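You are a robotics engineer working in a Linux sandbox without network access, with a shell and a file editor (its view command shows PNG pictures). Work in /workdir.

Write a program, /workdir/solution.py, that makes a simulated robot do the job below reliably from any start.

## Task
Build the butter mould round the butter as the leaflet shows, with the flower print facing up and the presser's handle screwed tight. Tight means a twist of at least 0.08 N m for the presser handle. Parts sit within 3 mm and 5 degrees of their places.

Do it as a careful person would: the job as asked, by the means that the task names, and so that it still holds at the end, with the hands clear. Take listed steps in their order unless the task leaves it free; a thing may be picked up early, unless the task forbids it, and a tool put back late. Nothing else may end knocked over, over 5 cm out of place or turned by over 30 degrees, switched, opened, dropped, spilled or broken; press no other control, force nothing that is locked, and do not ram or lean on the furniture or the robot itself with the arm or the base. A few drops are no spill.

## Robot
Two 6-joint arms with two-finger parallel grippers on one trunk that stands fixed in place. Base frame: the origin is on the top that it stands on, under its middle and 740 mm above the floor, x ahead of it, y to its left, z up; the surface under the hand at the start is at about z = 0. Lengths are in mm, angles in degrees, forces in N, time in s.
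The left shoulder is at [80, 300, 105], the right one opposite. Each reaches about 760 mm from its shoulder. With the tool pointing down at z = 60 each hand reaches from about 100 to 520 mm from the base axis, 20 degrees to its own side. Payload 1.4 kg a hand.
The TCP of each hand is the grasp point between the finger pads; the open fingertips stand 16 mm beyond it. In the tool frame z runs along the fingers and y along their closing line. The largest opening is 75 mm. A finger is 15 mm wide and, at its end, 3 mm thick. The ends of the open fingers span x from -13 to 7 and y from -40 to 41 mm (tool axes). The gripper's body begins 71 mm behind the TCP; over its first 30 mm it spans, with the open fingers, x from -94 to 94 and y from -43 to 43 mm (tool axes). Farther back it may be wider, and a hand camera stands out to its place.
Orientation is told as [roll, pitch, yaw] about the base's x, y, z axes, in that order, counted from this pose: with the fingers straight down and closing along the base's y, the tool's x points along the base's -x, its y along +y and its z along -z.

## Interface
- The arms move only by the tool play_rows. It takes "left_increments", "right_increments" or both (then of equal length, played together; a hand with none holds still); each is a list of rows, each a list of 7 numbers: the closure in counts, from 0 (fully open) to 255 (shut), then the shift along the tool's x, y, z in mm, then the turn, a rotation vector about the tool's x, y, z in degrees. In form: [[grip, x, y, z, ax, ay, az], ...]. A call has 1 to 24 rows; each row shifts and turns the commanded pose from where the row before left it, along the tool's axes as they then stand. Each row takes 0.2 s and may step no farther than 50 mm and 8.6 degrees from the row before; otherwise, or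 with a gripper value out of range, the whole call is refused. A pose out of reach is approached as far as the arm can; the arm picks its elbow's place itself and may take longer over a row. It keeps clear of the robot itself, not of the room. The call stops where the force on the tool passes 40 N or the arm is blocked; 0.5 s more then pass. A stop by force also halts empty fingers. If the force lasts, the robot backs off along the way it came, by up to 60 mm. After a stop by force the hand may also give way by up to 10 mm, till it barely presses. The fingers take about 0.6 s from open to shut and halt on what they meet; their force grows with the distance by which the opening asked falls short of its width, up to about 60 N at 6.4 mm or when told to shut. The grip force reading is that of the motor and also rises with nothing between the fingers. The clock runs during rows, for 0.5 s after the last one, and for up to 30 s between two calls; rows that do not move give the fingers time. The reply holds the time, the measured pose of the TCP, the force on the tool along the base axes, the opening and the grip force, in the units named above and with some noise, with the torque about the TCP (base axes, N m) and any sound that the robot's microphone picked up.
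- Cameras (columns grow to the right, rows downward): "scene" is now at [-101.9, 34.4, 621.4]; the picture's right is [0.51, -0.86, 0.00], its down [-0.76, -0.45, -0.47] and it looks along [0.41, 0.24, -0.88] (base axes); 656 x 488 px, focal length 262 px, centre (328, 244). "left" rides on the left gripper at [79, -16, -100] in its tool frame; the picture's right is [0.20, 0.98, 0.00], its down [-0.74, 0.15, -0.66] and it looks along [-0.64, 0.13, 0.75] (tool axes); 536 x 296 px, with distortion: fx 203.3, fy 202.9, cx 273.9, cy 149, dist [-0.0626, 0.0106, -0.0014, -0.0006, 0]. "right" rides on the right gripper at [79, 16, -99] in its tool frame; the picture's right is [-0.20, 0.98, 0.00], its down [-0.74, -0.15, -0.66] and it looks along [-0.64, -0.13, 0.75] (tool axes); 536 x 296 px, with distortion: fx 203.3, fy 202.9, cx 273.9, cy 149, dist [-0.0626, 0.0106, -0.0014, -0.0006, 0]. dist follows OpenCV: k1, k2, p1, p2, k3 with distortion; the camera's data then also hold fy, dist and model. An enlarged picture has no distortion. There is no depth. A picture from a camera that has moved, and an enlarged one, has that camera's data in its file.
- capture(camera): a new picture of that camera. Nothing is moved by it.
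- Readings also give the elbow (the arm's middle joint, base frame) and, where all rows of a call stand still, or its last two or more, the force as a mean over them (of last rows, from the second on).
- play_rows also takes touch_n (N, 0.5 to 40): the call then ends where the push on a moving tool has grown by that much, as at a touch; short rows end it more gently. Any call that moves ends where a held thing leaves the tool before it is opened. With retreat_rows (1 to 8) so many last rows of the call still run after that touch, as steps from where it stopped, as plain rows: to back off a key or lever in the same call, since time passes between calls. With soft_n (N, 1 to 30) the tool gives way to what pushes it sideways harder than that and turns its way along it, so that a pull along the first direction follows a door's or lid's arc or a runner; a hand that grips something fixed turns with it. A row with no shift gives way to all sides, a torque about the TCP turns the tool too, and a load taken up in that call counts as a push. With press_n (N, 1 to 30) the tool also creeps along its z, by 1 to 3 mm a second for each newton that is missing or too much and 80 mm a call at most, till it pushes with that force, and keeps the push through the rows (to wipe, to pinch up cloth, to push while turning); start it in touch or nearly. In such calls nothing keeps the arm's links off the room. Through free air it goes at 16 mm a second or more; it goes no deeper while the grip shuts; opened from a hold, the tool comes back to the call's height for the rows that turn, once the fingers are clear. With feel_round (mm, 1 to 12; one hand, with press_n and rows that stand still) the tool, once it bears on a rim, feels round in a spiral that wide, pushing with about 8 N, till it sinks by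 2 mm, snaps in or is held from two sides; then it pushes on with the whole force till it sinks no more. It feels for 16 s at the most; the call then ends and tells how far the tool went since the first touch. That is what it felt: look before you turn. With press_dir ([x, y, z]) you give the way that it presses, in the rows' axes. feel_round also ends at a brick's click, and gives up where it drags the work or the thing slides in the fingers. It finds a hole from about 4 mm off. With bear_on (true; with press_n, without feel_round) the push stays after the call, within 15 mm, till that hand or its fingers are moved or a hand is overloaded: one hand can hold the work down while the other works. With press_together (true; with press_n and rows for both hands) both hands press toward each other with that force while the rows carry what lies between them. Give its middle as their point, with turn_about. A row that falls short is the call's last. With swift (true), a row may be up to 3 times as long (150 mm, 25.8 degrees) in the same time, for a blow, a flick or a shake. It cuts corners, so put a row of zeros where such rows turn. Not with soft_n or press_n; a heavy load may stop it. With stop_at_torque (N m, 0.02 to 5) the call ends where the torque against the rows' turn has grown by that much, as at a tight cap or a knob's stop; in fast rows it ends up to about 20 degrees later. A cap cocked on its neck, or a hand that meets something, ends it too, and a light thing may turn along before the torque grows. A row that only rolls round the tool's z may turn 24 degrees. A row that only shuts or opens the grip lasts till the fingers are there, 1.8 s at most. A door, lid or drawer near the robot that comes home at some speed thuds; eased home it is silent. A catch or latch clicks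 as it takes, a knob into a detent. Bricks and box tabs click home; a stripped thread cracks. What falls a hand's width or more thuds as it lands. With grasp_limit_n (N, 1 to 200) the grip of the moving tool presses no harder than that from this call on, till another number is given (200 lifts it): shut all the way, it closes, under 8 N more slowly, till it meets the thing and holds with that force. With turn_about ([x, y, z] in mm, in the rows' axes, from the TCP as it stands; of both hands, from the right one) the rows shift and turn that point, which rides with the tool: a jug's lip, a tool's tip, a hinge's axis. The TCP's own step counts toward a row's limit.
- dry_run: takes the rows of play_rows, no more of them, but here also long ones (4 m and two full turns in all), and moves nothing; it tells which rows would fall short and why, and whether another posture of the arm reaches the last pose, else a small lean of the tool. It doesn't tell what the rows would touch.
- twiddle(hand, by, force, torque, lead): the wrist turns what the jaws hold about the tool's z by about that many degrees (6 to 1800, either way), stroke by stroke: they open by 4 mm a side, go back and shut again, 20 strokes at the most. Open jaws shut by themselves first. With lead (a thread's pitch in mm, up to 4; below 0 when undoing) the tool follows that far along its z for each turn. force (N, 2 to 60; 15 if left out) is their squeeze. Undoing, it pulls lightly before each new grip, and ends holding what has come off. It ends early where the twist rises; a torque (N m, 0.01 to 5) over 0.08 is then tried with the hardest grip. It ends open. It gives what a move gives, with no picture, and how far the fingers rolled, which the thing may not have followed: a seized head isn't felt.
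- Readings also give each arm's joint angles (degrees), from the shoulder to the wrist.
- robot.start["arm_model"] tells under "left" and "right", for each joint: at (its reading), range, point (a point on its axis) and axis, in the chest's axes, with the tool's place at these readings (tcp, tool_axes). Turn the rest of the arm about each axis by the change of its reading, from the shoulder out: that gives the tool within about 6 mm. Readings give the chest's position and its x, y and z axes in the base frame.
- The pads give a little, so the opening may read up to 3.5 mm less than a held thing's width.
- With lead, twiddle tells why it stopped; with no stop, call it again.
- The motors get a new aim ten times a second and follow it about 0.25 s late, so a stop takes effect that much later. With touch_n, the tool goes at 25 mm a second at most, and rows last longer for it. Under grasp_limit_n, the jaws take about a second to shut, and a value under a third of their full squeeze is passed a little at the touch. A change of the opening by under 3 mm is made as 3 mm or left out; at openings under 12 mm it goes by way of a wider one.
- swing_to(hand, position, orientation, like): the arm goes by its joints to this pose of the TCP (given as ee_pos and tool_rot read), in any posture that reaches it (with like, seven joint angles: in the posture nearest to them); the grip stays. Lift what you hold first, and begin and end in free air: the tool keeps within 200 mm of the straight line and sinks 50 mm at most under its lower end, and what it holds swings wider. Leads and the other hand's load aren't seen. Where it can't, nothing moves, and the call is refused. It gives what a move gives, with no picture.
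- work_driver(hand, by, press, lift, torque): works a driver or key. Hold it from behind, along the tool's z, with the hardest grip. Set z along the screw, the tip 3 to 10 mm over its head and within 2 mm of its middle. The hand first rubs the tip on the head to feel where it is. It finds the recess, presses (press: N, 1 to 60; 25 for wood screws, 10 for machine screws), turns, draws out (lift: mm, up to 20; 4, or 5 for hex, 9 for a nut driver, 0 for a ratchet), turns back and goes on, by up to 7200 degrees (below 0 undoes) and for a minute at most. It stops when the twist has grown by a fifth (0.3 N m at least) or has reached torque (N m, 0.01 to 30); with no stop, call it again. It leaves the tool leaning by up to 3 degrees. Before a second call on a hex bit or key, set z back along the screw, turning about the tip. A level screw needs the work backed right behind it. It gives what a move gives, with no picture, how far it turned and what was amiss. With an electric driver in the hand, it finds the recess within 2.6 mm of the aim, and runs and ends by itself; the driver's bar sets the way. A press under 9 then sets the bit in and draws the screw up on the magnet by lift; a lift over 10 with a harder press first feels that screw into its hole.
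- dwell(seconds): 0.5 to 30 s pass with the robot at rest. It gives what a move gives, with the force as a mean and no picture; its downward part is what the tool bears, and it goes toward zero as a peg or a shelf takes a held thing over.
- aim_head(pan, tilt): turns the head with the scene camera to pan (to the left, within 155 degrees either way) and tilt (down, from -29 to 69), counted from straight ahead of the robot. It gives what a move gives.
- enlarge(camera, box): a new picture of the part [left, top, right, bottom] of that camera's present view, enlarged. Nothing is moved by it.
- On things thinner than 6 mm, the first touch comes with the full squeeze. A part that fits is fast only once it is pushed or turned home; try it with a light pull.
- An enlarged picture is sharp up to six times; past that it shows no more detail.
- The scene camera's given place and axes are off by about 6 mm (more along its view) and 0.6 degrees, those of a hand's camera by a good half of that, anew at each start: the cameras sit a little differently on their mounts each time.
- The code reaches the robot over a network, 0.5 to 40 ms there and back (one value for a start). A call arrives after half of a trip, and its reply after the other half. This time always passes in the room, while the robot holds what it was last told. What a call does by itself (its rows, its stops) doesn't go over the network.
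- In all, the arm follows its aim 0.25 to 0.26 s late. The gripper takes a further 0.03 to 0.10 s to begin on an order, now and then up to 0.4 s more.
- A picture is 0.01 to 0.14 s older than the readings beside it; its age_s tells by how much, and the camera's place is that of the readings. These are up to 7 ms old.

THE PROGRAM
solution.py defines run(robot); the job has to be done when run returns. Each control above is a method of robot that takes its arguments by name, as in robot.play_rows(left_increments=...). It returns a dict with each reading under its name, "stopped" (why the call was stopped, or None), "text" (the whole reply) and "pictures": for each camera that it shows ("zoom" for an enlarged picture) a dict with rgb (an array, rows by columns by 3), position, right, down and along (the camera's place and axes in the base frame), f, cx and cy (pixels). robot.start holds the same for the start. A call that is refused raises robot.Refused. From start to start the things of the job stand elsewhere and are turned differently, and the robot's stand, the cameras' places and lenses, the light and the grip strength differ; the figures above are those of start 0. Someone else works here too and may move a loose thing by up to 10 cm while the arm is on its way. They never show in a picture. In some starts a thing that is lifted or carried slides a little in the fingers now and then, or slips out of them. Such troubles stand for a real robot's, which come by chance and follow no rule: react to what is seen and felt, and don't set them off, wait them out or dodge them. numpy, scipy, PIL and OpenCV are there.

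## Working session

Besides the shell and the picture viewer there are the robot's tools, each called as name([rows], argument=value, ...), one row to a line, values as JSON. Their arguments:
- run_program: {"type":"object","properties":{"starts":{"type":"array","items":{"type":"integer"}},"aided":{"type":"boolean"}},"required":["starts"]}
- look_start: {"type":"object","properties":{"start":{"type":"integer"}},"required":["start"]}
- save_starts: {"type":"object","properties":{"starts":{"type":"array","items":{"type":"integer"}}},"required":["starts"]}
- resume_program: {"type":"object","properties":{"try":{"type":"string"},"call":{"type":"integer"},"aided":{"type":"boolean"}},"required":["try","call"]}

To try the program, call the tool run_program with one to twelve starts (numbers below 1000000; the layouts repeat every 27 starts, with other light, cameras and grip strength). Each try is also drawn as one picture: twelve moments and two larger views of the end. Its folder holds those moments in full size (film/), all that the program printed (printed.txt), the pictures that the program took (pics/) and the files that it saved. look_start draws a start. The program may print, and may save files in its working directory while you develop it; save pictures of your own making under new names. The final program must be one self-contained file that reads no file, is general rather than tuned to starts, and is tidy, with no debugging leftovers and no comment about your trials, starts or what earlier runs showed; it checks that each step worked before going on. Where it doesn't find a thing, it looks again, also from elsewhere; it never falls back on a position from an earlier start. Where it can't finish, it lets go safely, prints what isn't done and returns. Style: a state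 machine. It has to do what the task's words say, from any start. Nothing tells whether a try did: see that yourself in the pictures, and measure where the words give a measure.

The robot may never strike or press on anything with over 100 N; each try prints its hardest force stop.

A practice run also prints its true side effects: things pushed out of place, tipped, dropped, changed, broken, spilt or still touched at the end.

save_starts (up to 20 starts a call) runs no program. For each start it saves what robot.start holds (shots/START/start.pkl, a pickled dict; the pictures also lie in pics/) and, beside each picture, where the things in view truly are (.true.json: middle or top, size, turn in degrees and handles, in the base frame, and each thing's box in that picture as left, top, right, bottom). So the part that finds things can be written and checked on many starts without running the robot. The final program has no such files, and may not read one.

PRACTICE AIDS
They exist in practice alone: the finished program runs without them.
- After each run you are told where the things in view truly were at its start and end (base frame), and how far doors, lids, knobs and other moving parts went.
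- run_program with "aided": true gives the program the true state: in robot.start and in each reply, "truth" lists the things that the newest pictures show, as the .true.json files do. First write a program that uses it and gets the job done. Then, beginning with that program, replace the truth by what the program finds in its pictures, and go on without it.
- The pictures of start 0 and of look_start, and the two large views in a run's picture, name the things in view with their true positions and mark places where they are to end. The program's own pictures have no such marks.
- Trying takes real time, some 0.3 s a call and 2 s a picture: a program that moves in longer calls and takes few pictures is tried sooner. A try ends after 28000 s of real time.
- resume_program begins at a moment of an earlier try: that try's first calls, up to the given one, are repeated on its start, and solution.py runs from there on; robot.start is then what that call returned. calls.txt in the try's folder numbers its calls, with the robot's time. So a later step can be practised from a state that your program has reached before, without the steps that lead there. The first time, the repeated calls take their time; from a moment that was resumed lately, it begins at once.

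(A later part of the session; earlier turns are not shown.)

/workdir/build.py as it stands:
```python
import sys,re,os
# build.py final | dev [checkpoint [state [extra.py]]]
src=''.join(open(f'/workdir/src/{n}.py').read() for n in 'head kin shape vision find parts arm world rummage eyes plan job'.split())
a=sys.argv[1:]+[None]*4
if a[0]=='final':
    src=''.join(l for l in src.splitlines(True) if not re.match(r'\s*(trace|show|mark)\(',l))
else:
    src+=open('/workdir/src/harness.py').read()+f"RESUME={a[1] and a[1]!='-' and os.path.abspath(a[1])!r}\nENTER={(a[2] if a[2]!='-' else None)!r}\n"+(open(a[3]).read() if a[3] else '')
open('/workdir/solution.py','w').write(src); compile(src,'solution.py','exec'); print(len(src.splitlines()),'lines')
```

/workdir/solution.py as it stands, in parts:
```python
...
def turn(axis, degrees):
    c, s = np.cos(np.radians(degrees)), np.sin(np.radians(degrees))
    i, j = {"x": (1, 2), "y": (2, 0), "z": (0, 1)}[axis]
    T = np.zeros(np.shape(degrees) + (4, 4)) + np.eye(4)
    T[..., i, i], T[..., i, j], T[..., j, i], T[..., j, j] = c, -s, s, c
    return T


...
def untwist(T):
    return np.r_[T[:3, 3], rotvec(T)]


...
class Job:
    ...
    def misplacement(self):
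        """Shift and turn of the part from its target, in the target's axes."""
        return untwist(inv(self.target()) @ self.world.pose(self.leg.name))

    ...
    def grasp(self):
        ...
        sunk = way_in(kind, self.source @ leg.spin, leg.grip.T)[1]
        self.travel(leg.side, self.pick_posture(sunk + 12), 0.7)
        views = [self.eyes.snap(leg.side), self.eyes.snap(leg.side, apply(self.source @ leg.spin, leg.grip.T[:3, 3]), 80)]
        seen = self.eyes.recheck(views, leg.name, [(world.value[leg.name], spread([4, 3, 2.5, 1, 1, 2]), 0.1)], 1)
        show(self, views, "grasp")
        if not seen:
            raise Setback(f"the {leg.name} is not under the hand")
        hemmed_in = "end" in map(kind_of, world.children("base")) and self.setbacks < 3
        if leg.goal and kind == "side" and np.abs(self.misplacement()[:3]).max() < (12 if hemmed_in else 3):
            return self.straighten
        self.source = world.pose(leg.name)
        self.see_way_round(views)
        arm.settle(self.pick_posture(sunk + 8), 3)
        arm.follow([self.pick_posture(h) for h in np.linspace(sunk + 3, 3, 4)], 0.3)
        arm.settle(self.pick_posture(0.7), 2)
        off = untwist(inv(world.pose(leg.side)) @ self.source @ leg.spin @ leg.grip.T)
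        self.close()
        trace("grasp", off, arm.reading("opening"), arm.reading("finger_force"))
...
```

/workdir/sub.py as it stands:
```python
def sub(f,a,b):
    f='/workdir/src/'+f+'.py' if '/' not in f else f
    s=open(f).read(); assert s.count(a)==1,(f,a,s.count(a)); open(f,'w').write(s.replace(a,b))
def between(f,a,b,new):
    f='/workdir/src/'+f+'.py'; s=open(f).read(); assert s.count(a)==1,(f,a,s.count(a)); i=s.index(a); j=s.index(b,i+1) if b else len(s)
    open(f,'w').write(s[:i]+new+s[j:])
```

```bash
cd /workdir; cp final_v19.py solution.py; grep "END real" runs/086_start333/log.txt; grep "SETBACK\|LEG\|GROOVED\|mishap side 1\|MISHAP side 1\|== straighten\|TRUTH.*side(45" runs/086_start333/log.txt | cut -c1-150 | head -48; grep -n "def nearest_place" -A8 src/*.py | cut -c1-170; grep "stroke\|STUD" runs/086_start333/log.txt | cut -c1-110
```

```text
1338  2141 END real 4928.20 cpu 510.11
 273     0  TRUTH base(420,-217,18 y-89 t0) plate(421,-216,34 y-89 t0) butter(420,-217,64 y90 t0) side(453,-216,58 y91 t0) end(156,-35,42 y38 t0) yoke
 275     0  no mishap side 1 [0.55 0.49 0.49 0.4  0.4 ] [-0.38  0.06 -0.01 -0.04 -0.03 -0.17]
 279   372  no mishap side 1 [0.58 0.52 0.52 0.43 0.43] [ 0.04  0.08 -0.    0.02  0.02 -0.01]
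 279   372 GROOVED 0.92
 279   372 GROOVED 0.21
 279   372 SETBACK the side 1 is the other way round
 291   389  no mishap side 1 [0.53 0.49 0.49 0.38 0.38] [ 0.06 -0.22 -0.01 -0.19 -0.08  0.06]
 293   389 LEG side 1 right side B lean -15.00 [-72.41   0.    73.01] 1.37 [ 453.33 -213.03   19.76] 12
 300   407  no mishap side 1 [0.74] [-0.12 -0.01 -0.27  0.23 -0.05 -0.06]
 300   407 == straighten side 1
 308   444  TRUTH side(452,-216,58 y91 t0)
 316   449  no mishap side 1 [0.52 0.46 0.46 0.37 0.37] [-0.39 -0.06 -0.01  0.16  0.    0.06]
 320   457  no mishap side 1 [0.56 0.5  0.5  0.41 0.41] [-0.01  0.05  0.    0.06  0.01  0.02]
 320   457 GROOVED 0.91
 320   457 GROOVED 0.27
 320   457 SETBACK the side 1 is the other way round
 332   474  no mishap side 1 [0.54 0.5  0.5  0.39 0.39] [ 0.05 -0.16  0.   -0.11 -0.04  0.04]
 334   474 LEG side 1 right side B lean 5.00 [74.13  0.   72.51] 1.85 [ 453.35 -213.05   19.74] 12
 337   488 LEG side 1 right side B lean 5.00 [74.13  0.   72.51] 1.76 [ 453.35 -213.05   19.74] 12
 343   495  no mishap side 1 [0.78] [ 0.07  0.41  0.    0.34 -0.09  0.1 ]
 343   495 == straighten side 1
 359   537  no mishap side 1 [0.59 0.53 0.52 0.44 0.43] [-0.23 -0.11 -0.01  0.18 -0.02 -0.11]
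 363   543  no mishap side 1 [0.6  0.54 0.54 0.45 0.45] [-0.    0.05 -0.    0.06  0.    0.  ]
 363   543 GROOVED 0.88
 363   543 GROOVED 0.19
 363   543 SETBACK the side 1 is the other way round
 375   558  no mishap side 1 [0.54 0.49 0.49 0.38 0.38] [ 0.05 -0.21 -0.02 -0.08 -0.07  0.1 ]
 377   558 LEG side 1 right side B lean 35.00 [-69.26  -0.    72.83] 3.15 [ 453.33 -213.04   19.71] 12
 384   575  no mishap side 1 [0.77] [-0.08  0.19 -0.16  0.31  0.04 -0.08]
 384   575 == straighten side 1
 387   587  TRUTH side(453,-216,58 y91 t0)
 389   598  TRUTH side(453,-216,58 y91 t1)
 390   603  TRUTH side(459,-216,58 y91 t11)
 392   612  TRUTH side(452,-216,58 y91 t0)
 395   615  TRUTH side(453,-216,58 y91 t0)
 400   618  no mishap side 1 [0.59 0.53 0.53 0.44 0.44] [-0.5  -0.02 -0.   -0.21  0.03 -0.01]
 404   624  no mishap side 1 [0.54 0.48 0.48 0.39 0.38] [-0.02  0.04 -0.01  0.06  0.    0.02]
 404   624 GROOVED 0.70
 404   624 GROOVED 0.32
 404   624 SETBACK the side 1 is the other way round
 416   639  no mishap side 1 [0.53 0.49 0.49 0.38 0.38] [ 0.08 -0.25  0.06 -0.23 -0.02 -0.06]
 418   639 LEG side 1 right side B lean 10.00 [76.74 -0.   72.89] 3.87 [ 453.41 -213.03   19.7 ] 12
 425   657  no mishap side 1 [0.78] [ 0.01  0.12 -0.08  0.14  0.04  0.  ]
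 425   657 == straighten side 1
 433   694  TRUTH side(452,-216,58 y91 t1)
 434   695  TRUTH side(452,-216,58 y91 t0)
 441   700  no mishap side 1 [0.5  0.44 0.44 0.35 0.36] [-0.41 -0.21 -0.04 -0.07  0.01 -0.02]
 445   708  no mishap side 1 [0.51 0.45 0.45 0.21 0.36] [-0.07 -0.02  0.    0.05  0.01  0.02]
src/parts.py:75:def nearest_place(kind, T):
src/parts.py-76-    """The place in the mould, either way round, that is nearest to this pose."""
src/parts.py-77-    places = [P @ turn("z", spin) for goal, P in PLACES.items() if goal.startswith(kind) for spin in SPINS.get(kind, [0, 180])]
src/parts.py-78-    return min(places, key=lambda P: np.linalg.norm(untwist(inv(P) @ T)))
src/parts.py-79-
src/parts.py-80-
src/parts.py-81-def corners(kind):
src/parts.py-82-    """Points whose hull is the thing."""
src/parts.py-83-    if kind in ("crock", "bowl", "handle"):
1152  1878 stroke 9.87 14 [3 7 8 5 6 9 7 5] [-0.4, -0.6, -0.5] 14.80 [-0.02  1.61  8.41]
1159  1887 STUD 0.60 8.69 8.82
1179  1914 stroke 6.53 29 [ 9  8  5  9  9  8 11  6] [-3.4, -1.5, -0.5] 14.40 [-0.77 -0.34  5.75]
1186  1923 STUD 0.60 7.11 7.59
1205  1950 stroke 7.96 44 [6 5 7 5 9 8 9 8] [2.3, 0.0, 0.4] 14.10 [-0.35 -0.86  7.24]
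1212  1959 STUD 0.61 5.79 6.28
1231  1985 stroke 5.78 59 [ 9  5 11  6  4  7  8  6] [-3.2, -0.3, -2.1] 14.50 [-1.33  0.23  6.52]
1238  1993 STUD 0.59 4.96 5.12
1257  2019 stroke 5.05 74 [ 5  5  6  4 10  5  5  1] [3.5, -0.4, 0.6] 15.10 [0.03 0.05 4.77]
1264  2028 STUD 0.58 3.31 3.66
1283  2054 stroke 3.67 89 [ 8  9 10  8  7  9 -1  8] [2.2, -0.1, 0.1] 15.00 [-0.55 -0.46  3.09]
1290  2063 STUD 0.61 2.29 2.47
1311  2091 stroke 2.18 104 [ 1 10  4 10  4  8  6  8] [3.5, -0.7, 1.4] 14.90 [ 0.72 -1.07  2.11]
1318  2099 STUD 0.63 1.25 1.26
1329  2118 stroke -0.62 111 [ 8  1  9  9 17 18 28 30] [-4.6, -2.1, 1.0] 16.50 [ 0.73  0.46 -0.51]
1335  2124 STUD 0.67 0.79 0.78
```

```bash
cd /workdir; PYTHONPATH=. python3 - <<'E'
from sub import *
sub('job','''        if leg.goal and kind == "side" and np.abs(self.misplacement()[:3]).max() < (12 if hemmed_in else 3):
''','''        shifted, turned = np.abs(self.misplacement()).reshape(2, 3).max(1)
        if leg.goal and kind == "side" and shifted < (12 if hemmed_in else 3) and turned < 45:
''')
E
python3 build.py final; python3 lint.py | head -1; cp solution.py final_v20.py; rm -rf src_v20; cp -r src src_v20; diff final_v18.py final_v20.py | grep '^>' | cut -c1-145; grep -n "trace\|show(\|mark(\|open(\"\|pickle\|truth\b" solution.py | cut -c1-120; python3 -c "import solution; print('imports', solution.untwist(solution.turn('z',180)).reshape(2,3))"
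grep "SETBACK\|LEG side\|== straighten" runs/086_start333/log.txt | tail -5 | cut -c1-100
for d in runs/04[0-6]_* runs/05[02]_* runs/08[345]_*; do tail -1 $d/calls.txt 2>/dev/null | awk '{print int($2)}'; done | sort -n | awk '{a[NR]=$1} END {print NR" tries, median",a[int(NR/2)],"longest",a[NR-7],a[NR-6],a[NR-5],a[NR-4],a[NR-3],a[NR-2],a[NR-1],a[NR]}'
```

```text
2584 lines
longest [138, 138, 139, 140, 140] 133841
> GROOVE = 61.3
>                           hollows=[(x - 6.2, x + 6.2, -6, -2.2, 0, 76) for x in (-GROOVE, GROOVE)]),
>           "end A": flat(GROOVE, 0, 90, 25), "end B": flat(-GROOVE, 0, 90, 25), "yoke A": flat(83, 0, 90, 63),
>     def curb(self):
>         """Lead by no more than the usual friction, so that a joint that reverses does not jump."""
>         self.lag[:, 1] = np.minimum(self.lag[:, 1], DRAG)
> 
>         self.curb()
>         self.lag_cov = LAG_DOUBT.copy()
>         self.clutter = np.where(printed, 0.5, 0.3).astype(np.float32)
>         self.distances = self.edge_distances(world, view)
>     def edge_distances(world, view):
>         taken = np.zeros((SLANTS, *slant.shape), np.uint8)
>             met = (1 / (1 + misses * misses)).mean(0) - clues.clutter.take(pixel)
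>     def note_handle(self, views):
>         """Whether the handle stands on its stud, however far it is screwed down."""
>         world, before = self.world, self.world.saved()
> 
>         def fitted(height):
>             world.restore(before)
>             self.on_stud(height)
>             return self.weigh(views, "handle", 1), world.value["handle"][2, 3] - BULK["presser"][2]
> 
>         _, likeliest = max(map(fitted, (1, 4, 7, 10)))
>         agreement, _ = fitted(likeliest)
>         if agreement < 0.4:
>             world.restore(before)
>         return agreement >= 0.4
> 
>     def on_stud(self, height):
>         """Suppose the handle on its stud, this far over the presser plate."""
>         self.world.put("handle", shift(z=BULK["presser"][2] + height), spread([0.3, 0.3, 1.5, 1, 1, 0]), "presser")
> 
>     def grooved(self, views, name, T):
>         """How much of the edges round the grooves these pictures show, for a side board at this pose, from 0 to 1."""
>         met, amount = 3.0, 6.0
>         for view in views:
>             view.T = self.world.pose(view.camera)
>             s = Samples(SHAPES["side"], T, view, self.world.surroundings(view, [name]), 3.0)
>             weights = s.weight * (np.abs(np.abs(s.points[:, 0]) - GROOVE) < 6.3)
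>             if weights.any():
>                 met, amount = met + weights @ s.offsets(T, 2.0)[1], amount + weights.sum()
>         return met / amount
> 
>     def turn_round(self, views, name):
>         """Suppose a side board the other way round if its grooves clearly show on the other face; tells whether they do."""
>         world, T, half = self.world, self.world.pose(name), turn("z", 180)
>         wrong = kind_of(name) == "side" and self.grooved(views, name, T @ half) > self.grooved(views, name, T) + 0.12
>         if wrong:
>             world.put(name, world.value[name] @ half, spread([1.0] * 6, centre("side")), world.parent[name])
>         return wrong
> 
>             self.turn_round(views, name)
>         """Among the poses in which a part has about the same outline, the most upright; the print plate's flower tells its top."""
>         if kind == "side" and self.world.pose(name)[2, 2] < -0.7:
>             alike = FLIPS[::2]
>     def see_way_round(self, views):
>         """A print plate that is taken to lie the right way up has to show its flower, and a side board its grooves and notches."""
>         if self.eyes.turn_round(views, self.leg.name):
>             raise Setback(f"the {self.leg.name} is the other way round")
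>         shifted, turned = np.abs(self.misplacement()).reshape(2, 3).max(1)
>         if leg.goal and kind == "side" and shifted < (12 if hemmed_in else 3) and turned < 45:
>         self.see_way_round(views)
>         self.see_way_round(views[:2])
>         """Turn the handle clockwise round the mould's middle in steps, till it is tight, the wrist's range ends or the hand rises."""
>         arm.curb()
>             if self.tight() or self.misplacement()[2] > height + 4:
>         self.eyes.on_stud(height)
>         seen = eyes.note_handle(views)
>         if not self.gripping():
>             raise Setback("the fingers missed the handle")
>         if name == "handle" and "presser" in self.filled and eyes.note_handle([eyes.close_up("presser")]):
>             return self.choose
491:    doubt = np.sqrt(np.trace(cov[:3, :3]) + np.trace(cov[3:, 3:]) / 3) * view.f / max(np.linalg.norm((T - view.T)[:3
994:        """Degrees to the nearest end of a joint's range, as read or in truth, or to where the hand may fold back on
imports [[  0.   0.   0.]
 [  0.   0. 180.]]
 632  1074 == straighten side 1
 652  1122 SETBACK the side 1 is the other way round
 666  1137 LEG side 1 right None lean -10.00 [-76.74   0.    72.8 ] 5.86 [ 210. -360.    0.] 12
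 669  1153 LEG side 1 right None lean -10.00 [-76.74   0.    72.8 ] 5.88 [ 210. -360.    0.] 12
 701  1188 LEG side 1 right side B lean -5.00 [75.87  0.   72.46] 1.23 [ 453.86 -213.     19.62] 12
110 tries, median 1092 longest 1360 1374 1376 1397 1410 1433 1849 1852
```

```bash
cd /workdir; sed -i 's/a side board its grooves and notches\./a side board its grooves./' src/job.py; python3 build.py final; cp solution.py final_v20.py; cp src/job.py src_v20/; python3 -c "import solution; print('ok')"
```

```text
2584 lines
ok
```

run_program(starts=[350,351,352,353,355,357,360,362,364,365], aided=false)

```text
start 350: the program ran to its end; ended at 1029 s after 786 calls; force stops 0; side effects: none; picture: runs/087_start350/film.png
truly, at the start (base frame, mm): butter mould base middle [343.0, 276.0, 18.0], turned 114.0 degrees; flower print plate middle [114.0, -180.0, 6.0], turned -77.0 degrees; chilled butter block middle [333.0, 14.0, 28.0], turned -86.0 degrees; grooved side board middle [267.0, 531.0, 46.0], turned -84.0 degrees; end board middle [180.0, 475.0, 42.0], turned 6.0 degrees; clamping yoke middle [76.0, 612.0, 21.0], turned 113.0 degrees; grooved side board middle [221.0, 526.0, 46.0], turned -84.0 degrees; end board middle [170.0, 568.0, 42.0], turned 6.0 degrees; clamping yoke middle [83.0, 766.0, 21.0], turned -123.0 degrees; presser plate middle [149.0, 178.0, 15.0], turned -98.0 degrees; presser handle middle [183.0, -24.0, 17.0], turned 85.0 degrees; leaflet middle [590.0, 409.0, 133.0], turned -79.0 degrees; milk setting bowl middle [586.0, -168.0, 42.0], turned -83.0 degrees; butter saucer middle [333.0, 14.0, 6.0], turned -86.0 degrees; board rack middle [221.0, 526.0, 11.0], turned -84.0 degrees
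truly, at the end (base frame, mm): butter mould base middle [343.0, 276.0, 18.0], turned 114.0 degrees; chilled butter block middle [344.0, 276.0, 64.0], turned -66.0 degrees; grooved side board middle [372.0, 288.0, 58.0], turned -66.0 degrees; end board middle [318.0, 332.0, 62.0], turned -67.0 degrees; clamping yoke middle [309.0, 351.0, 87.0], turned 114.0 degrees; grooved side board middle [313.0, 263.0, 58.0], turned 114.0 degrees; end board middle [368.0, 220.0, 62.0], turned -67.0 degrees; clamping yoke middle [376.0, 199.0, 87.0], turned 114.0 degrees; presser plate middle [342.0, 277.0, 103.0], turned 112.0 degrees; presser handle middle [342.0, 277.0, 130.0], turned -172.0 degrees
A step has not worked: the arm stopped in row 4 (left hand): the held thing left the tool.
A step has not worked: the arm stopped in row 5 (left hand): the held thing left the tool.
The mould is built and its handle is tight.

start 351: the program ran to its end; ended at 1111 s after 909 calls; force stops 0; side effects: none; picture: runs/087_start351/film.png
truly, at the start (base frame, mm): butter mould base middle [431.0, 371.0, 18.0], turned -9.0 degrees; flower print plate middle [83.0, 105.0, 6.0], turned -102.0 degrees; chilled butter block middle [480.0, 195.0, 24.0], turned -103.0 degrees; grooved side board middle [220.0, 466.0, 46.0], turned -122.0 degrees; end board middle [118.0, 475.0, 42.0], turned -32.0 degrees; clamping yoke middle [367.0, 770.0, 21.0], turned 70.0 degrees; grooved side board middle [181.0, 490.0, 46.0], turned -122.0 degrees; end board middle [167.0, 554.0, 42.0], turned -32.0 degrees; clamping yoke middle [242.0, 655.0, 21.0], turned -59.0 degrees; presser plate middle [168.0, -52.0, 15.0], turned 24.0 degrees; presser handle middle [343.0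, -37.0, 17.0], turned -58.0 degrees; milk setting bowl middle [538.0, -160.0, 42.0], turned -94.0 degrees; butter saucer middle [311.0, 88.0, 6.0], turned -94.0 degrees; leaflet middle [682.0, 300.0, 133.0], turned -94.0 degrees; board rack middle [181.0, 490.0, 11.0], turned -122.0 degrees
truly, at the end (base frame, mm): butter mould base middle [431.0, 371.0, 18.0], turned -9.0 degrees; flower print plate middle [432.0, 371.0, 34.0], turned -9.0 degrees; chilled butter block middle [430.0, 371.0, 64.0], turned -8.0 degrees; grooved side board middle [436.0, 403.0, 58.0], turned -9.0 degrees; end board middle [491.0, 362.0, 62.0], turned 170.0 degrees; clamping yoke middle [513.0, 358.0, 87.0], turned 171.0 degrees; grooved side board middle [425.0, 339.0, 58.0], turned 171.0 degrees; end board middle [369.0, 380.0, 62.0], turned -10.0 degrees; clamping yoke middle [348.0, 385.0, 87.0], turned -9.0 degrees; presser plate middle [429.0, 372.0, 103.0], turned 169.0 degrees; presser handle middle [429.0, 372.0, 130.0], turned 171.0 degrees
A step has not worked: the left arm fell short.
A step has not worked: the butter does not sit right.
The mould is built and its handle is tight.

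start 352: the program ran to its end; ended at 1079 s after 877 calls; force stops 0; side effects: none; picture: runs/087_start352/film.png
truly, at the start (base frame, mm): butter mould base middle [309.0, 75.0, 18.0], turned -98.0 degrees; flower print plate middle [182.0, -327.0, 6.0], turned -25.0 degrees; chilled butter block middle [238.0, -162.0, 28.0], turned -111.0 degrees; grooved side board middle [416.0, 346.0, 46.0], turned -99.0 degrees; end board middle [318.0, 314.0, 42.0], turned -9.0 degrees; clamping yoke middle [345.0, 550.0, 21.0], turned -129.0 degrees; grooved side board middle [371.0, 353.0, 46.0], turned -99.0 degrees; end board middle [333.0, 406.0, 42.0], turned -9.0 degrees; clamping yoke middle [517.0, 483.0, 21.0], turned -102.0 degrees; presser plate middle [115.0, 10.0, 15.0], turned 73.0 degrees; presser handle middle [396.0, -113.0, 17.0], turned 37.0 degrees; milk setting bowl middle [444.0, -456.0, 42.0], turned -105.0 degrees; butter saucer middle [238.0, -162.0, 6.0], turned -111.0 degrees; leaflet middle [586.0, -85.0, 133.0], turned -101.0 degrees; board rack middle [371.0, 353.0, 11.0], turned -99.0 degrees
truly, at the end (base frame, mm): butter mould base middle [309.0, 75.0, 18.0], turned -98.0 degrees; chilled butter block middle [309.0, 73.0, 64.0], turned -99.0 degrees; grooved side board middle [342.0, 70.0, 58.0], turned -98.0 degrees; end board middle [301.0, 14.0, 62.0], turned -98.0 degrees; clamping yoke middle [322.0, 157.0, 87.0], turned -98.0 degrees; grooved side board middle [278.0, 79.0, 58.0], turned 82.0 degrees; end board middle [318.0, 136.0, 62.0], turned -98.0 degrees; clamping yoke middle [298.0, -8.0, 87.0], turned -98.0 degrees; presser plate middle [310.0, 76.0, 103.0], turned 80.0 degrees; presser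 handle middle [310.0, 76.0, 130.0], turned 155.0 degrees
The mould is built and its handle is tight.

start 353: the program ran to its end; ended at 1134 s after 874 calls; force stops 0; side effects: none; picture: runs/087_start353/film.png
truly, at the start (base frame, mm): butter mould base middle [401.0, 66.0, 18.0], turned -155.0 degrees; flower print plate middle [137.0, -109.0, 6.0], turned 170.0 degrees; chilled butter block middle [338.0, -191.0, 28.0], turned -82.0 degrees; grooved side board middle [368.0, 398.0, 46.0], turned -93.0 degrees; end board middle [274.0, 355.0, 42.0], turned -3.0 degrees; clamping yoke middle [453.0, 494.0, 21.0], turned -172.0 degrees; grooved side board middle [322.0, 400.0, 46.0], turned -93.0 degrees; end board middle [278.0, 449.0, 42.0], turned -3.0 degrees; clamping yoke middle [364.0, 561.0, 21.0], turned 37.0 degrees; presser plate middle [208.0, -382.0, 15.0], turned -151.0 degrees; presser handle middle [374.0, -370.0, 17.0], turned -23.0 degrees; butter saucer middle [338.0, -191.0, 6.0], turned -82.0 degrees; board rack middle [322.0, 400.0, 11.0], turned -93.0 degrees; milk setting bowl middle [592.0, -390.0, 42.0], turned -92.0 degrees; cream crock middle [642.0, 559.0, 97.0], turned -92.0 degrees
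truly, at the end (base frame, mm): butter mould base middle [401.0, 66.0, 18.0], turned -155.0 degrees; chilled butter block middle [401.0, 67.0, 64.0], turned 25.0 degrees; grooved side board middle [414.0, 37.0, 58.0], turned -156.0 degrees; end board middle [458.0, 91.0, 62.0], turned -156.0 degrees; clamping yoke middle [476.0, 100.0, 87.0], turned 24.0 degrees; grooved side board middle [388.0, 96.0, 58.0], turned 24.0 degrees; end board middle [345.0, 41.0, 62.0], turned -156.0 degrees; clamping yoke middle [325.0, 32.0, 87.0], turned -156.0 degrees; presser plate middle [400.0, 66.0, 103.0], turned -157.0 degrees; presser handle middle [400.0, 66.0, 130.0], turned -115.0 degrees
A step has not worked: the plate is not under the hand.
A step has not worked: the butter does not sit right.
The mould is built and its handle is tight.

start 355: the program ran to its end; ended at 1282 s after 970 calls; force stops 0; side effects: none; picture: runs/087_start355/film.png
truly, at the start (base frame, mm): butter mould base middle [300.0, -52.0, 18.0], turned -79.0 degrees; flower print plate middle [125.0, -114.0, 6.0], turned 102.0 degrees; chilled butter block middle [483.0, -107.0, 24.0], turned -139.0 degrees; grooved side board middle [380.0, 219.0, 46.0], turned -74.0 degrees; end board middle [304.0, 149.0, 42.0], turned 16.0 degrees; clamping yoke middle [14.0, 159.0, 21.0], turned 45.0 degrees; grooved side board middle [336.0, 206.0, 46.0], turned -74.0 degrees; end board middle [279.0, 239.0, 42.0], turned 16.0 degrees; clamping yoke middle [306.0, 400.0, 21.0], turned -82.0 degrees; presser plate middle [450.0, -443.0, 15.0], turned 136.0 degrees; presser handle middle [253.0, -307.0, 17.0], turned -124.0 degrees; butter saucer middle [398.0, -287.0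, 6.0], turned -81.0 degrees; board rack middle [336.0, 206.0, 11.0], turned -74.0 degrees; cream crock middle [539.0, 464.0, 97.0], turned -81.0 degrees; milk setting bowl middle [675.0, -476.0, 42.0], turned -81.0 degrees; leaflet middle [682.0, 81.0, 133.0], turned -82.0 degrees
truly, at the end (base frame, mm): butter mould base middle [300.0, -52.0, 18.0], turned -79.0 degrees; chilled butter block middle [300.0, -52.0, 64.0], turned -79.0 degrees; grooved side board middle [331.0, -46.0, 58.0], turned -79.0 degrees; end board middle [311.0, -112.0, 62.0], turned -79.0 degrees; clamping yoke middle [315.0, -133.0, 87.0], turned -79.0 degrees; grooved side board middle [268.0, -58.0, 58.0], turned 101.0 degrees; end board middle [288.0, 9.0, 62.0], turned 101.0 degrees; clamping yoke middle [284.0, 30.0, 87.0], turned -79.0 degrees; presser plate middle [299.0, -51.0, 103.0], turned -81.0 degrees; presser handle middle [299.0, -51.0, 130.0], turned -110.0 degrees
A step has not worked: the arm stopped in row 7 (left hand): the held thing left the tool.
A step has not worked: the arm stopped in row 6 (right hand): the held thing left the tool.
A step has not worked: the end 1 does not sit right.
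The mould is built and its handle is tight.

start 357: the program ran to its end; ended at 1260 s after 1009 calls; force stops 0; side effects: none; picture: runs/087_start357/film.png
truly, at the start (base frame, mm): butter mould base middle [391.0, 300.0, 18.0], turned -12.0 degrees; flower print plate middle [31.0, 143.0, 6.0], turned -149.0 degrees; chilled butter block middle [180.0, 218.0, 24.0], turned -60.0 degrees; grooved side board middle [363.0, 528.0, 46.0], turned -125.0 degrees; end board middle [261.0, 542.0, 42.0], turned -35.0 degrees; clamping yoke middle [140.0, 638.0, 21.0], turned -6.0 degrees; grooved side board middle [325.0, 554.0, 46.0], turned -125.0 degrees; end board middle [315.0, 619.0, 42.0], turned -35.0 degrees; clamping yoke middle [308.0, 703.0, 21.0], turned -108.0 degrees; presser plate middle [181.0, -155.0, 15.0], turned 21.0 degrees; presser handle middle [403.0, 104.0, 17.0], turned 97.0 degrees; milk setting bowl middle [501.0, -244.0, 42.0], turned -96.0 degrees; leaflet middle [646.0, 222.0, 133.0], turned -93.0 degrees; board rack middle [325.0, 554.0, 11.0], turned -125.0 degrees; butter saucer middle [280.0, 9.0, 6.0], turned -96.0 degrees
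truly, at the end (base frame, mm): butter mould base middle [391.0, 300.0, 18.0], turned -12.0 degrees; chilled butter block middle [391.0, 299.0, 64.0], turned -12.0 degrees; grooved side board middle [398.0, 331.0, 58.0], turned -12.0 degrees; end board middle [331.0, 313.0, 62.0], turned -12.0 degrees; clamping yoke middle [310.0, 318.0, 87.0], turned -12.0 degrees; grooved side board middle [384.0, 268.0, 58.0], turned 168.0 degrees; end board middle [451.0, 287.0, 62.0], turned -12.0 degrees; clamping yoke middle [472.0, 282.0, 87.0], turned -12.0 degrees; presser plate middle [390.0, 300.0, 103.0], turned 166.0 degrees; presser handle middle [390.0, 300.0, 130.0], turned -33.0 degrees
A step has not worked: the butter does not sit right.
The mould is built and its handle is tight.

start 360: the program ran to its end; ended at 1116 s after 826 calls; force stops 0; side effects: none; picture: runs/087_start360/film.png
truly, at the start (base frame, mm): butter mould base middle [420.0, -217.0, 18.0], turned -89.0 degrees; flower print plate middle [280.0, -700.0, 6.0], turned 57.0 degrees; chilled butter block middle [233.0, -198.0, 24.0], turned -69.0 degrees; grooved side board middle [200.0, 59.0, 46.0], turned -52.0 degrees; end board middle [156.0, -35.0, 42.0], turned 38.0 degrees; clamping yoke middle [418.0, 142.0, 21.0], turned -174.0 degrees; grooved side board middle [163.0, 31.0, 46.0], turned -52.0 degrees; end board middle [98.0, 40.0, 42.0], turned 38.0 degrees; clamping yoke middle [316.0, 124.0, 21.0], turned -6.0 degrees; presser plate middle [177.0, -556.0, 15.0], turned -69.0 degrees; presser handle middle [390.0, -689.0, 17.0], turned 26.0 degrees; butter saucer middle [346.0, -479.0, 6.0], turned -87.0 degrees; leaflet middle [649.0, -256.0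, 133.0], turned -98.0 degrees; cream crock middle [567.0, 253.0, 97.0], turned -87.0 degrees; board rack middle [163.0, 31.0, 11.0], turned -52.0 degrees
truly, at the end (base frame, mm): butter mould base middle [420.0, -217.0, 18.0], turned -89.0 degrees; grooved side board middle [452.0, -216.0, 58.0], turned -89.0 degrees; end board middle [419.0, -155.0, 62.0], turned -90.0 degrees; clamping yoke middle [419.0, -134.0, 87.0], turned 91.0 degrees; grooved side board middle [388.0, -217.0, 58.0], turned 91.0 degrees; end board middle [421.0, -278.0, 62.0], turned -89.0 degrees; clamping yoke middle [421.0, -300.0, 87.0], turned -89.0 degrees; presser plate middle [419.0, -215.0, 103.0], turned -91.0 degrees; presser handle middle [419.0, -215.0, 130.0], turned -7.0 degrees
The mould is built and its handle is tight.

start 362: the program ran to its end; ended at 1410 s after 1087 calls; force stops 0; side effects: none; picture: runs/087_start362/film.png
truly, at the start (base frame, mm): butter mould base middle [297.0, -202.0, 18.0], turned 17.0 degrees; flower print plate middle [91.0, -433.0, 6.0], turned -4.0 degrees; chilled butter block middle [359.0, -631.0, 24.0], turned -25.0 degrees; grooved side board middle [389.0, 41.0, 46.0], turned -126.0 degrees; end board middle [287.0, 57.0, 42.0], turned -36.0 degrees; clamping yoke middle [146.0, 116.0, 21.0], turned 27.0 degrees; grooved side board middle [352.0, 68.0, 46.0], turned -126.0 degrees; end board middle [342.0, 133.0, 42.0], turned -36.0 degrees; clamping yoke middle [408.0, 260.0, 21.0], turned 163.0 degrees; presser plate middle [230.0, -718.0, 15.0], turned 106.0 degrees; presser handle middle [446.0, -436.0, 17.0], turned 177.0 degrees; leaflet middle [583.0, -301.0, 133.0], turned -89.0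 degrees; butter saucer middle [347.0, -460.0, 6.0], turned -90.0 degrees; cream crock middle [604.0, 260.0, 97.0], turned -90.0 degrees; board rack middle [352.0, 68.0, 11.0], turned -126.0 degrees; milk setting bowl middle [591.0, -690.0, 42.0], turned -90.0 degrees
truly, at the end (base frame, mm): butter mould base middle [297.0, -202.0, 18.0], turned 17.0 degrees; chilled butter block middle [296.0, -202.0, 64.0], turned 16.0 degrees; grooved side board middle [287.0, -170.0, 58.0], turned 16.0 degrees; end board middle [237.0, -218.0, 62.0], turned 16.0 degrees; clamping yoke middle [376.0, -178.0, 87.0], turned 16.0 degrees; grooved side board middle [306.0, -232.0, 58.0], turned -164.0 degrees; end board middle [355.0, -184.0, 62.0], turned -164.0 degrees; clamping yoke middle [217.0, -224.0, 87.0], turned 16.0 degrees; presser plate middle [297.0, -201.0, 103.0], turned -165.0 degrees; presser handle middle [297.0, -201.0, 130.0], turned -151.0 degrees
A step has not worked: the arm stopped in row 4 (right hand): the held thing left the tool.
A step has not worked: the arm stopped in row 4 (right hand): the held thing left the tool.
A step has not worked: the end 2 does not go in.
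A step has not worked: the left arm fell short.
A step has not worked: the arm stopped in row 11 (left hand): the held thing left the tool.
The mould is built and its handle is tight.

start 364: the program ran to its end; ended at 1118 s after 841 calls; force stops 0; side effects: none; picture: runs/087_start364/film.png
truly, at the start (base frame, mm): butter mould base middle [441.0, -189.0, 18.0], turned 176.0 degrees; flower print plate middle [163.0, -484.0, 6.0], turned -93.0 degrees; chilled butter block middle [339.0, -558.0, 24.0], turned -69.0 degrees; grooved side board middle [288.0, 6.0, 46.0], turned -88.0 degrees; end board middle [198.0, -45.0, 42.0], turned 2.0 degrees; clamping yoke middle [385.0, 126.0, 21.0], turned -122.0 degrees; grooved side board middle [242.0, 4.0, 46.0], turned -88.0 degrees; end board middle [194.0, 49.0, 42.0], turned 2.0 degrees; clamping yoke middle [436.0, -4.0, 21.0], turned -127.0 degrees; presser plate middle [462.0, -694.0, 15.0], turned -171.0 degrees; presser handle middle [289.0, -388.0, 17.0], turned -32.0 degrees; cream crock middle [517.0, 284.0, 97.0], turned -76.0 degrees; butter saucer middle [443.0, -477.0, 6.0], turned -76.0 degrees; board rack middle [242.0, 4.0, 11.0], turned -88.0 degrees; leaflet middle [706.0, -142.0, 133.0], turned -75.0 degrees
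truly, at the end (base frame, mm): butter mould base middle [441.0, -189.0, 18.0], turned 176.0 degrees; chilled butter block middle [440.0, -189.0, 64.0], turned -4.0 degrees; grooved side board middle [444.0, -156.0, 58.0], turned -5.0 degrees; end board middle [380.0, -184.0, 62.0], turned -5.0 degrees; clamping yoke middle [524.0, -195.0, 87.0], turned -5.0 degrees; grooved side board middle [439.0, -221.0, 58.0], turned 175.0 degrees; end board middle [503.0, -194.0, 62.0], turned -5.0 degrees; clamping yoke middle [358.0, -182.0, 87.0], turned -5.0 degrees; presser plate middle [440.0, -188.0, 103.0], turned 173.0 degrees; presser handle middle [440.0, -188.0, 130.0], turned -156.0 degrees
A step has not worked: the arm stopped in row 4 (right hand): the held thing left the tool.
The mould is built and its handle is tight.

start 365: the program ran to its end; ended at 1128 s after 864 calls; force stops 0; side effects: none; picture: runs/087_start365/film.png
truly, at the start (base frame, mm): butter mould base middle [437.0, -196.0, 18.0], turned -98.0 degrees; flower print plate middle [155.0, -169.0, 6.0], turned 27.0 degrees; chilled butter block middle [129.0, -476.0, 24.0], turned 40.0 degrees; grooved side board middle [343.0, 79.0, 46.0], turned -86.0 degrees; end board middle [254.0, 26.0, 42.0], turned 4.0 degrees; clamping yoke middle [166.0, 204.0, 21.0], turned 170.0 degrees; grooved side board middle [297.0, 76.0, 46.0], turned -86.0 degrees; end board middle [248.0, 119.0, 42.0], turned 4.0 degrees; clamping yoke middle [261.0, 307.0, 21.0], turned -121.0 degrees; presser plate middle [200.0, -672.0, 15.0], turned -131.0 degrees; presser handle middle [312.0, -591.0, 17.0], turned -149.0 degrees; butter saucer middle [342.0, -439.0, 6.0], turned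 -90.0 degrees; cream crock middle [598.0, 280.0, 97.0], turned -90.0 degrees; board rack middle [297.0, 76.0, 11.0], turned -86.0 degrees; leaflet middle [656.0, -126.0, 133.0], turned -92.0 degrees; milk setting bowl middle [587.0, -670.0, 42.0], turned -90.0 degrees
truly, at the end (base frame, mm): butter mould base middle [437.0, -196.0, 18.0], turned -98.0 degrees; grooved side board middle [405.0, -191.0, 58.0], turned 81.0 degrees; end board middle [428.0, -257.0, 62.0], turned -99.0 degrees; clamping yoke middle [424.0, -278.0, 87.0], turned 81.0 degrees; grooved side board middle [469.0, -201.0, 58.0], turned -99.0 degrees; end board middle [447.0, -135.0, 62.0], turned -99.0 degrees; clamping yoke middle [449.0, -114.0, 87.0], turned 81.0 degrees; presser plate middle [437.0, -195.0, 103.0], turned -100.0 degrees; presser handle middle [437.0, -195.0, 130.0], turned 65.0 degrees
A step has not worked: the presser is not under the hand.
The mould is built and its handle is tight.
```

```bash
cd /workdir && cmp solution.py final_v20.py && echo same && python3 -m py_compile solution.py && echo compiles && wc -l solution.py && grep -nE "open\(|truth|pickle|imwrite|\.save\(" solution.py | head; ls runs | tail -12
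```

```text
same
compiles
2584 solution.py
860:    def open(self, opening, rows=1, force=200):
866:        self.open(width + LEAST_STEP + 0.85, 3)
871:                    self.open(asked, 4)
874:        self.open(0, 3, force)
994:        """Degrees to the nearest end of a joint's range, as read or in truth, or to where the hand may fold back on to the upper arm."""
2203:                arm.open(opening)
2254:        self.arm.open(leg.grip.width + leg.grip.slack)
2288:            arm.open(leg.grip.width + leg.grip.slack)
2303:        arm.open(50)
2305:        arm.open(0, 12, 4)
085_start349
086_start333
087_start350
087_start351
087_start352
087_start353
087_start355
087_start357
087_start360
087_start362
087_start364
087_start365
```

```bash
cd /workdir && for s in 360 365; do echo == $s; ls runs/087_start$s runs/087_start$s/film; tail -25 runs/087_start$s/printed.txt; done; for s in 350 351 352 353 355 357 362 364; do echo == $s; cat runs/087_start$s/printed.txt | tail -12; done
```

```text
== 360
runs/087_start360:
calls.txt
film
film.png
pics
printed.txt
solution.py

runs/087_start360/film:
00_0s.png
01_40s.png
02_79s.png
03_120s.png
04_176s.png
05_253s.png
06_359s.png
07_504s.png
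08_700s.png
09_826s.png
10_968s.png
11_1116s.png
The mould is built and its handle is tight.
== 365
runs/087_start365:
calls.txt
film
film.png
pics
printed.txt
solution.py

runs/087_start365/film:
00_0s.png
01_39s.png
02_88s.png
03_129s.png
04_187s.png
05_259s.png
06_412s.png
07_579s.png
08_693s.png
09_818s.png
10_1011s.png
11_1128s.png
A step has not worked: the presser is not under the hand.
The mould is built and its handle is tight.
== 350
A step has not worked: the arm stopped in row 4 (left hand): the held thing left the tool.
A step has not worked: the arm stopped in row 5 (left hand): the held thing left the tool.
The mould is built and its handle is tight.
== 351
A step has not worked: the left arm fell short.
A step has not worked: the butter does not sit right.
The mould is built and its handle is tight.
== 352
The mould is built and its handle is tight.
== 353
A step has not worked: the plate is not under the hand.
A step has not worked: the butter does not sit right.
The mould is built and its handle is tight.
== 355
A step has not worked: the arm stopped in row 7 (left hand): the held thing left the tool.
A step has not worked: the arm stopped in row 6 (right hand): the held thing left the tool.
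A step has not worked: the end 1 does not sit right.
The mould is built and its handle is tight.
== 357
A step has not worked: the butter does not sit right.
The mould is built and its handle is tight.
== 362
A step has not worked: the arm stopped in row 4 (right hand): the held thing left the tool.
A step has not worked: the arm stopped in row 4 (right hand): the held thing left the tool.
A step has not worked: the end 2 does not go in.
A step has not worked: the left arm fell short.
A step has not worked: the arm stopped in row 11 (left hand): the held thing left the tool.
The mould is built and its handle is tight.
== 364
A step has not worked: the arm stopped in row 4 (right hand): the held thing left the tool.
The mould is built and its handle is tight.
```

View /workdir/runs/087_start360/film.png

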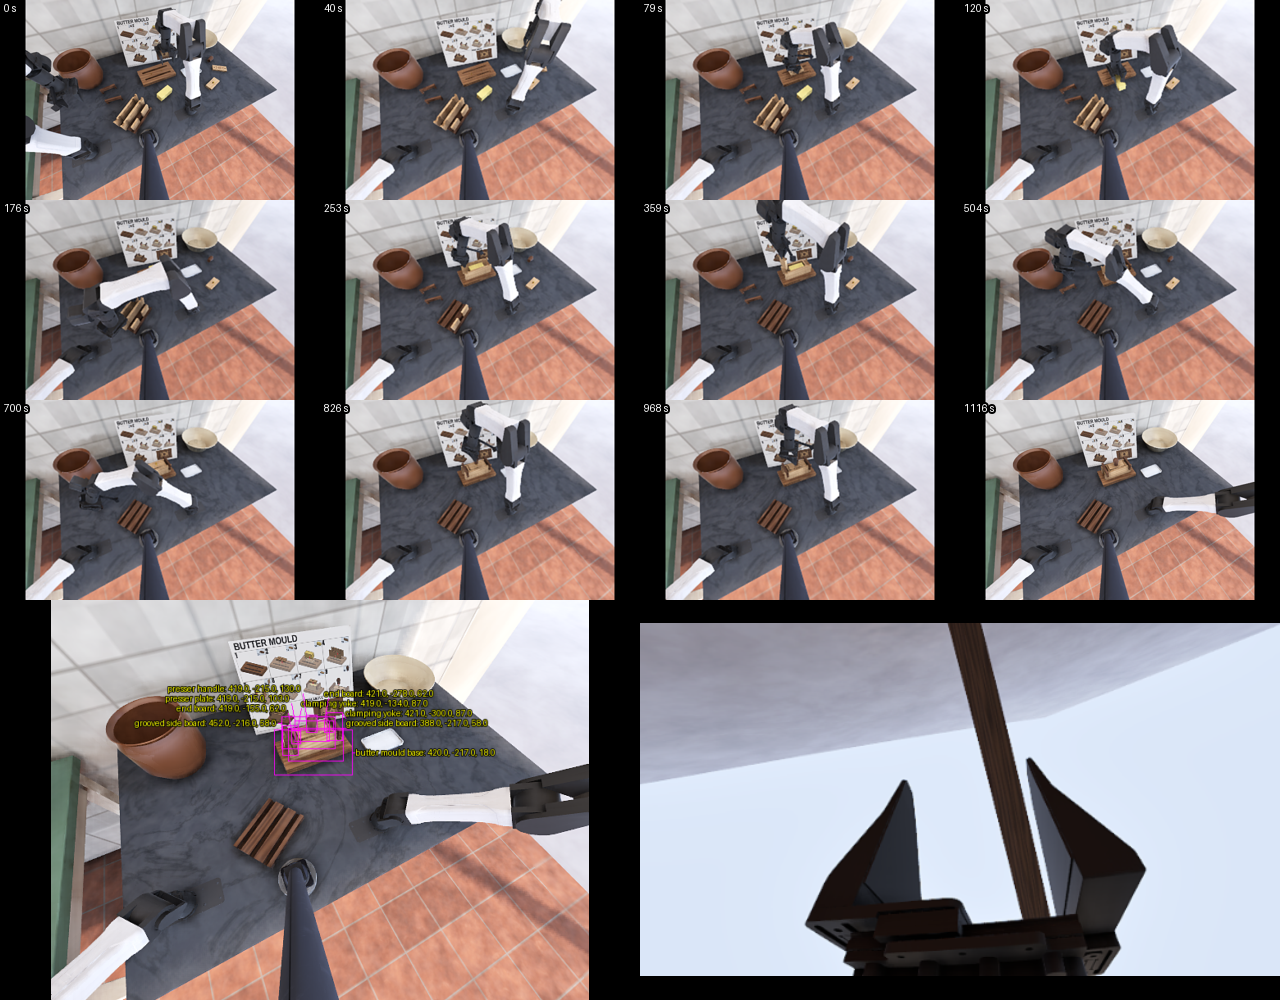

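View /workdir/runs/087_start365/film.png

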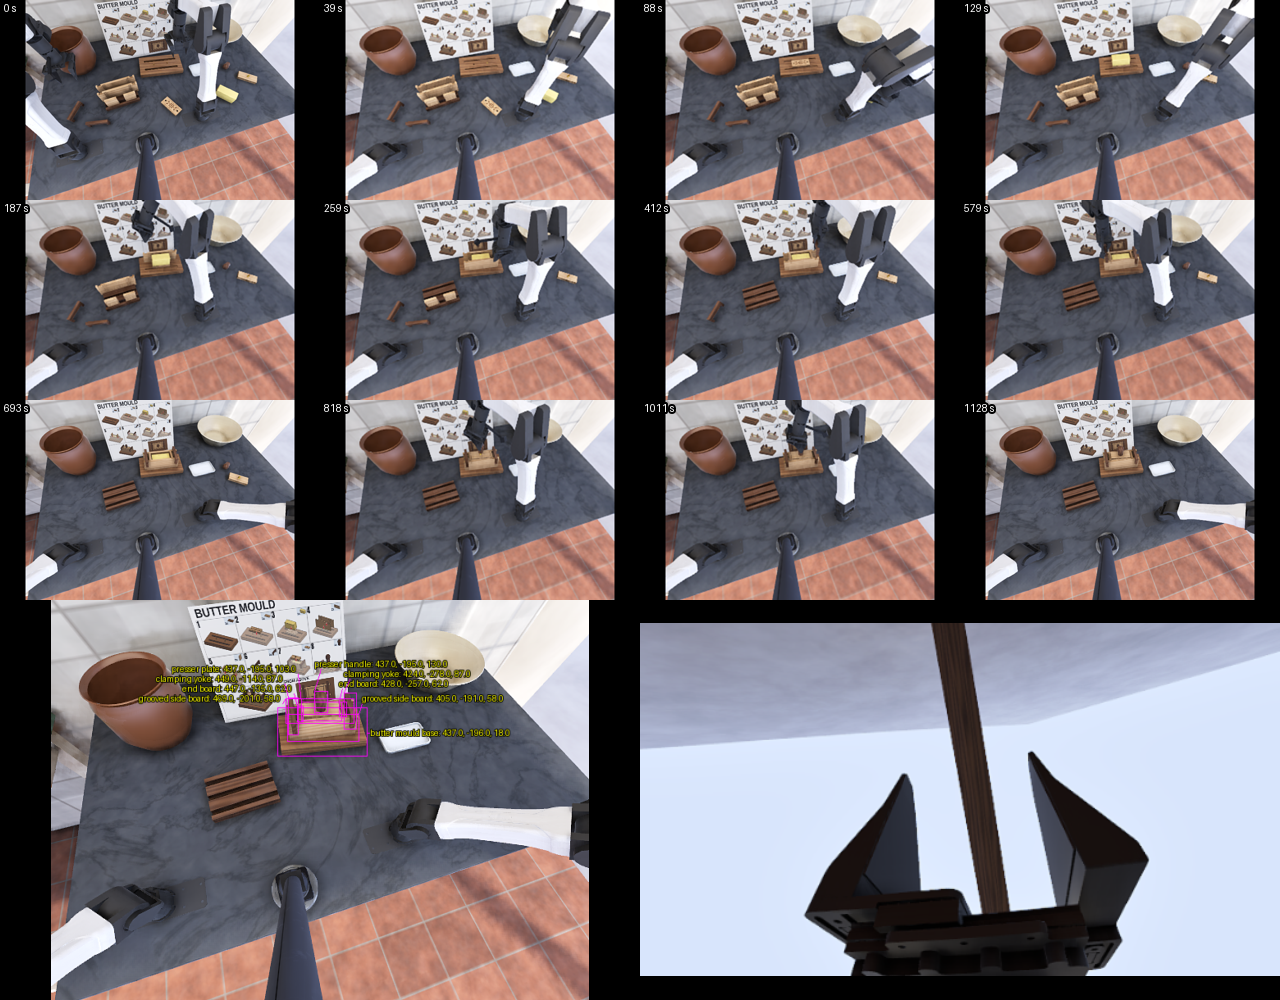

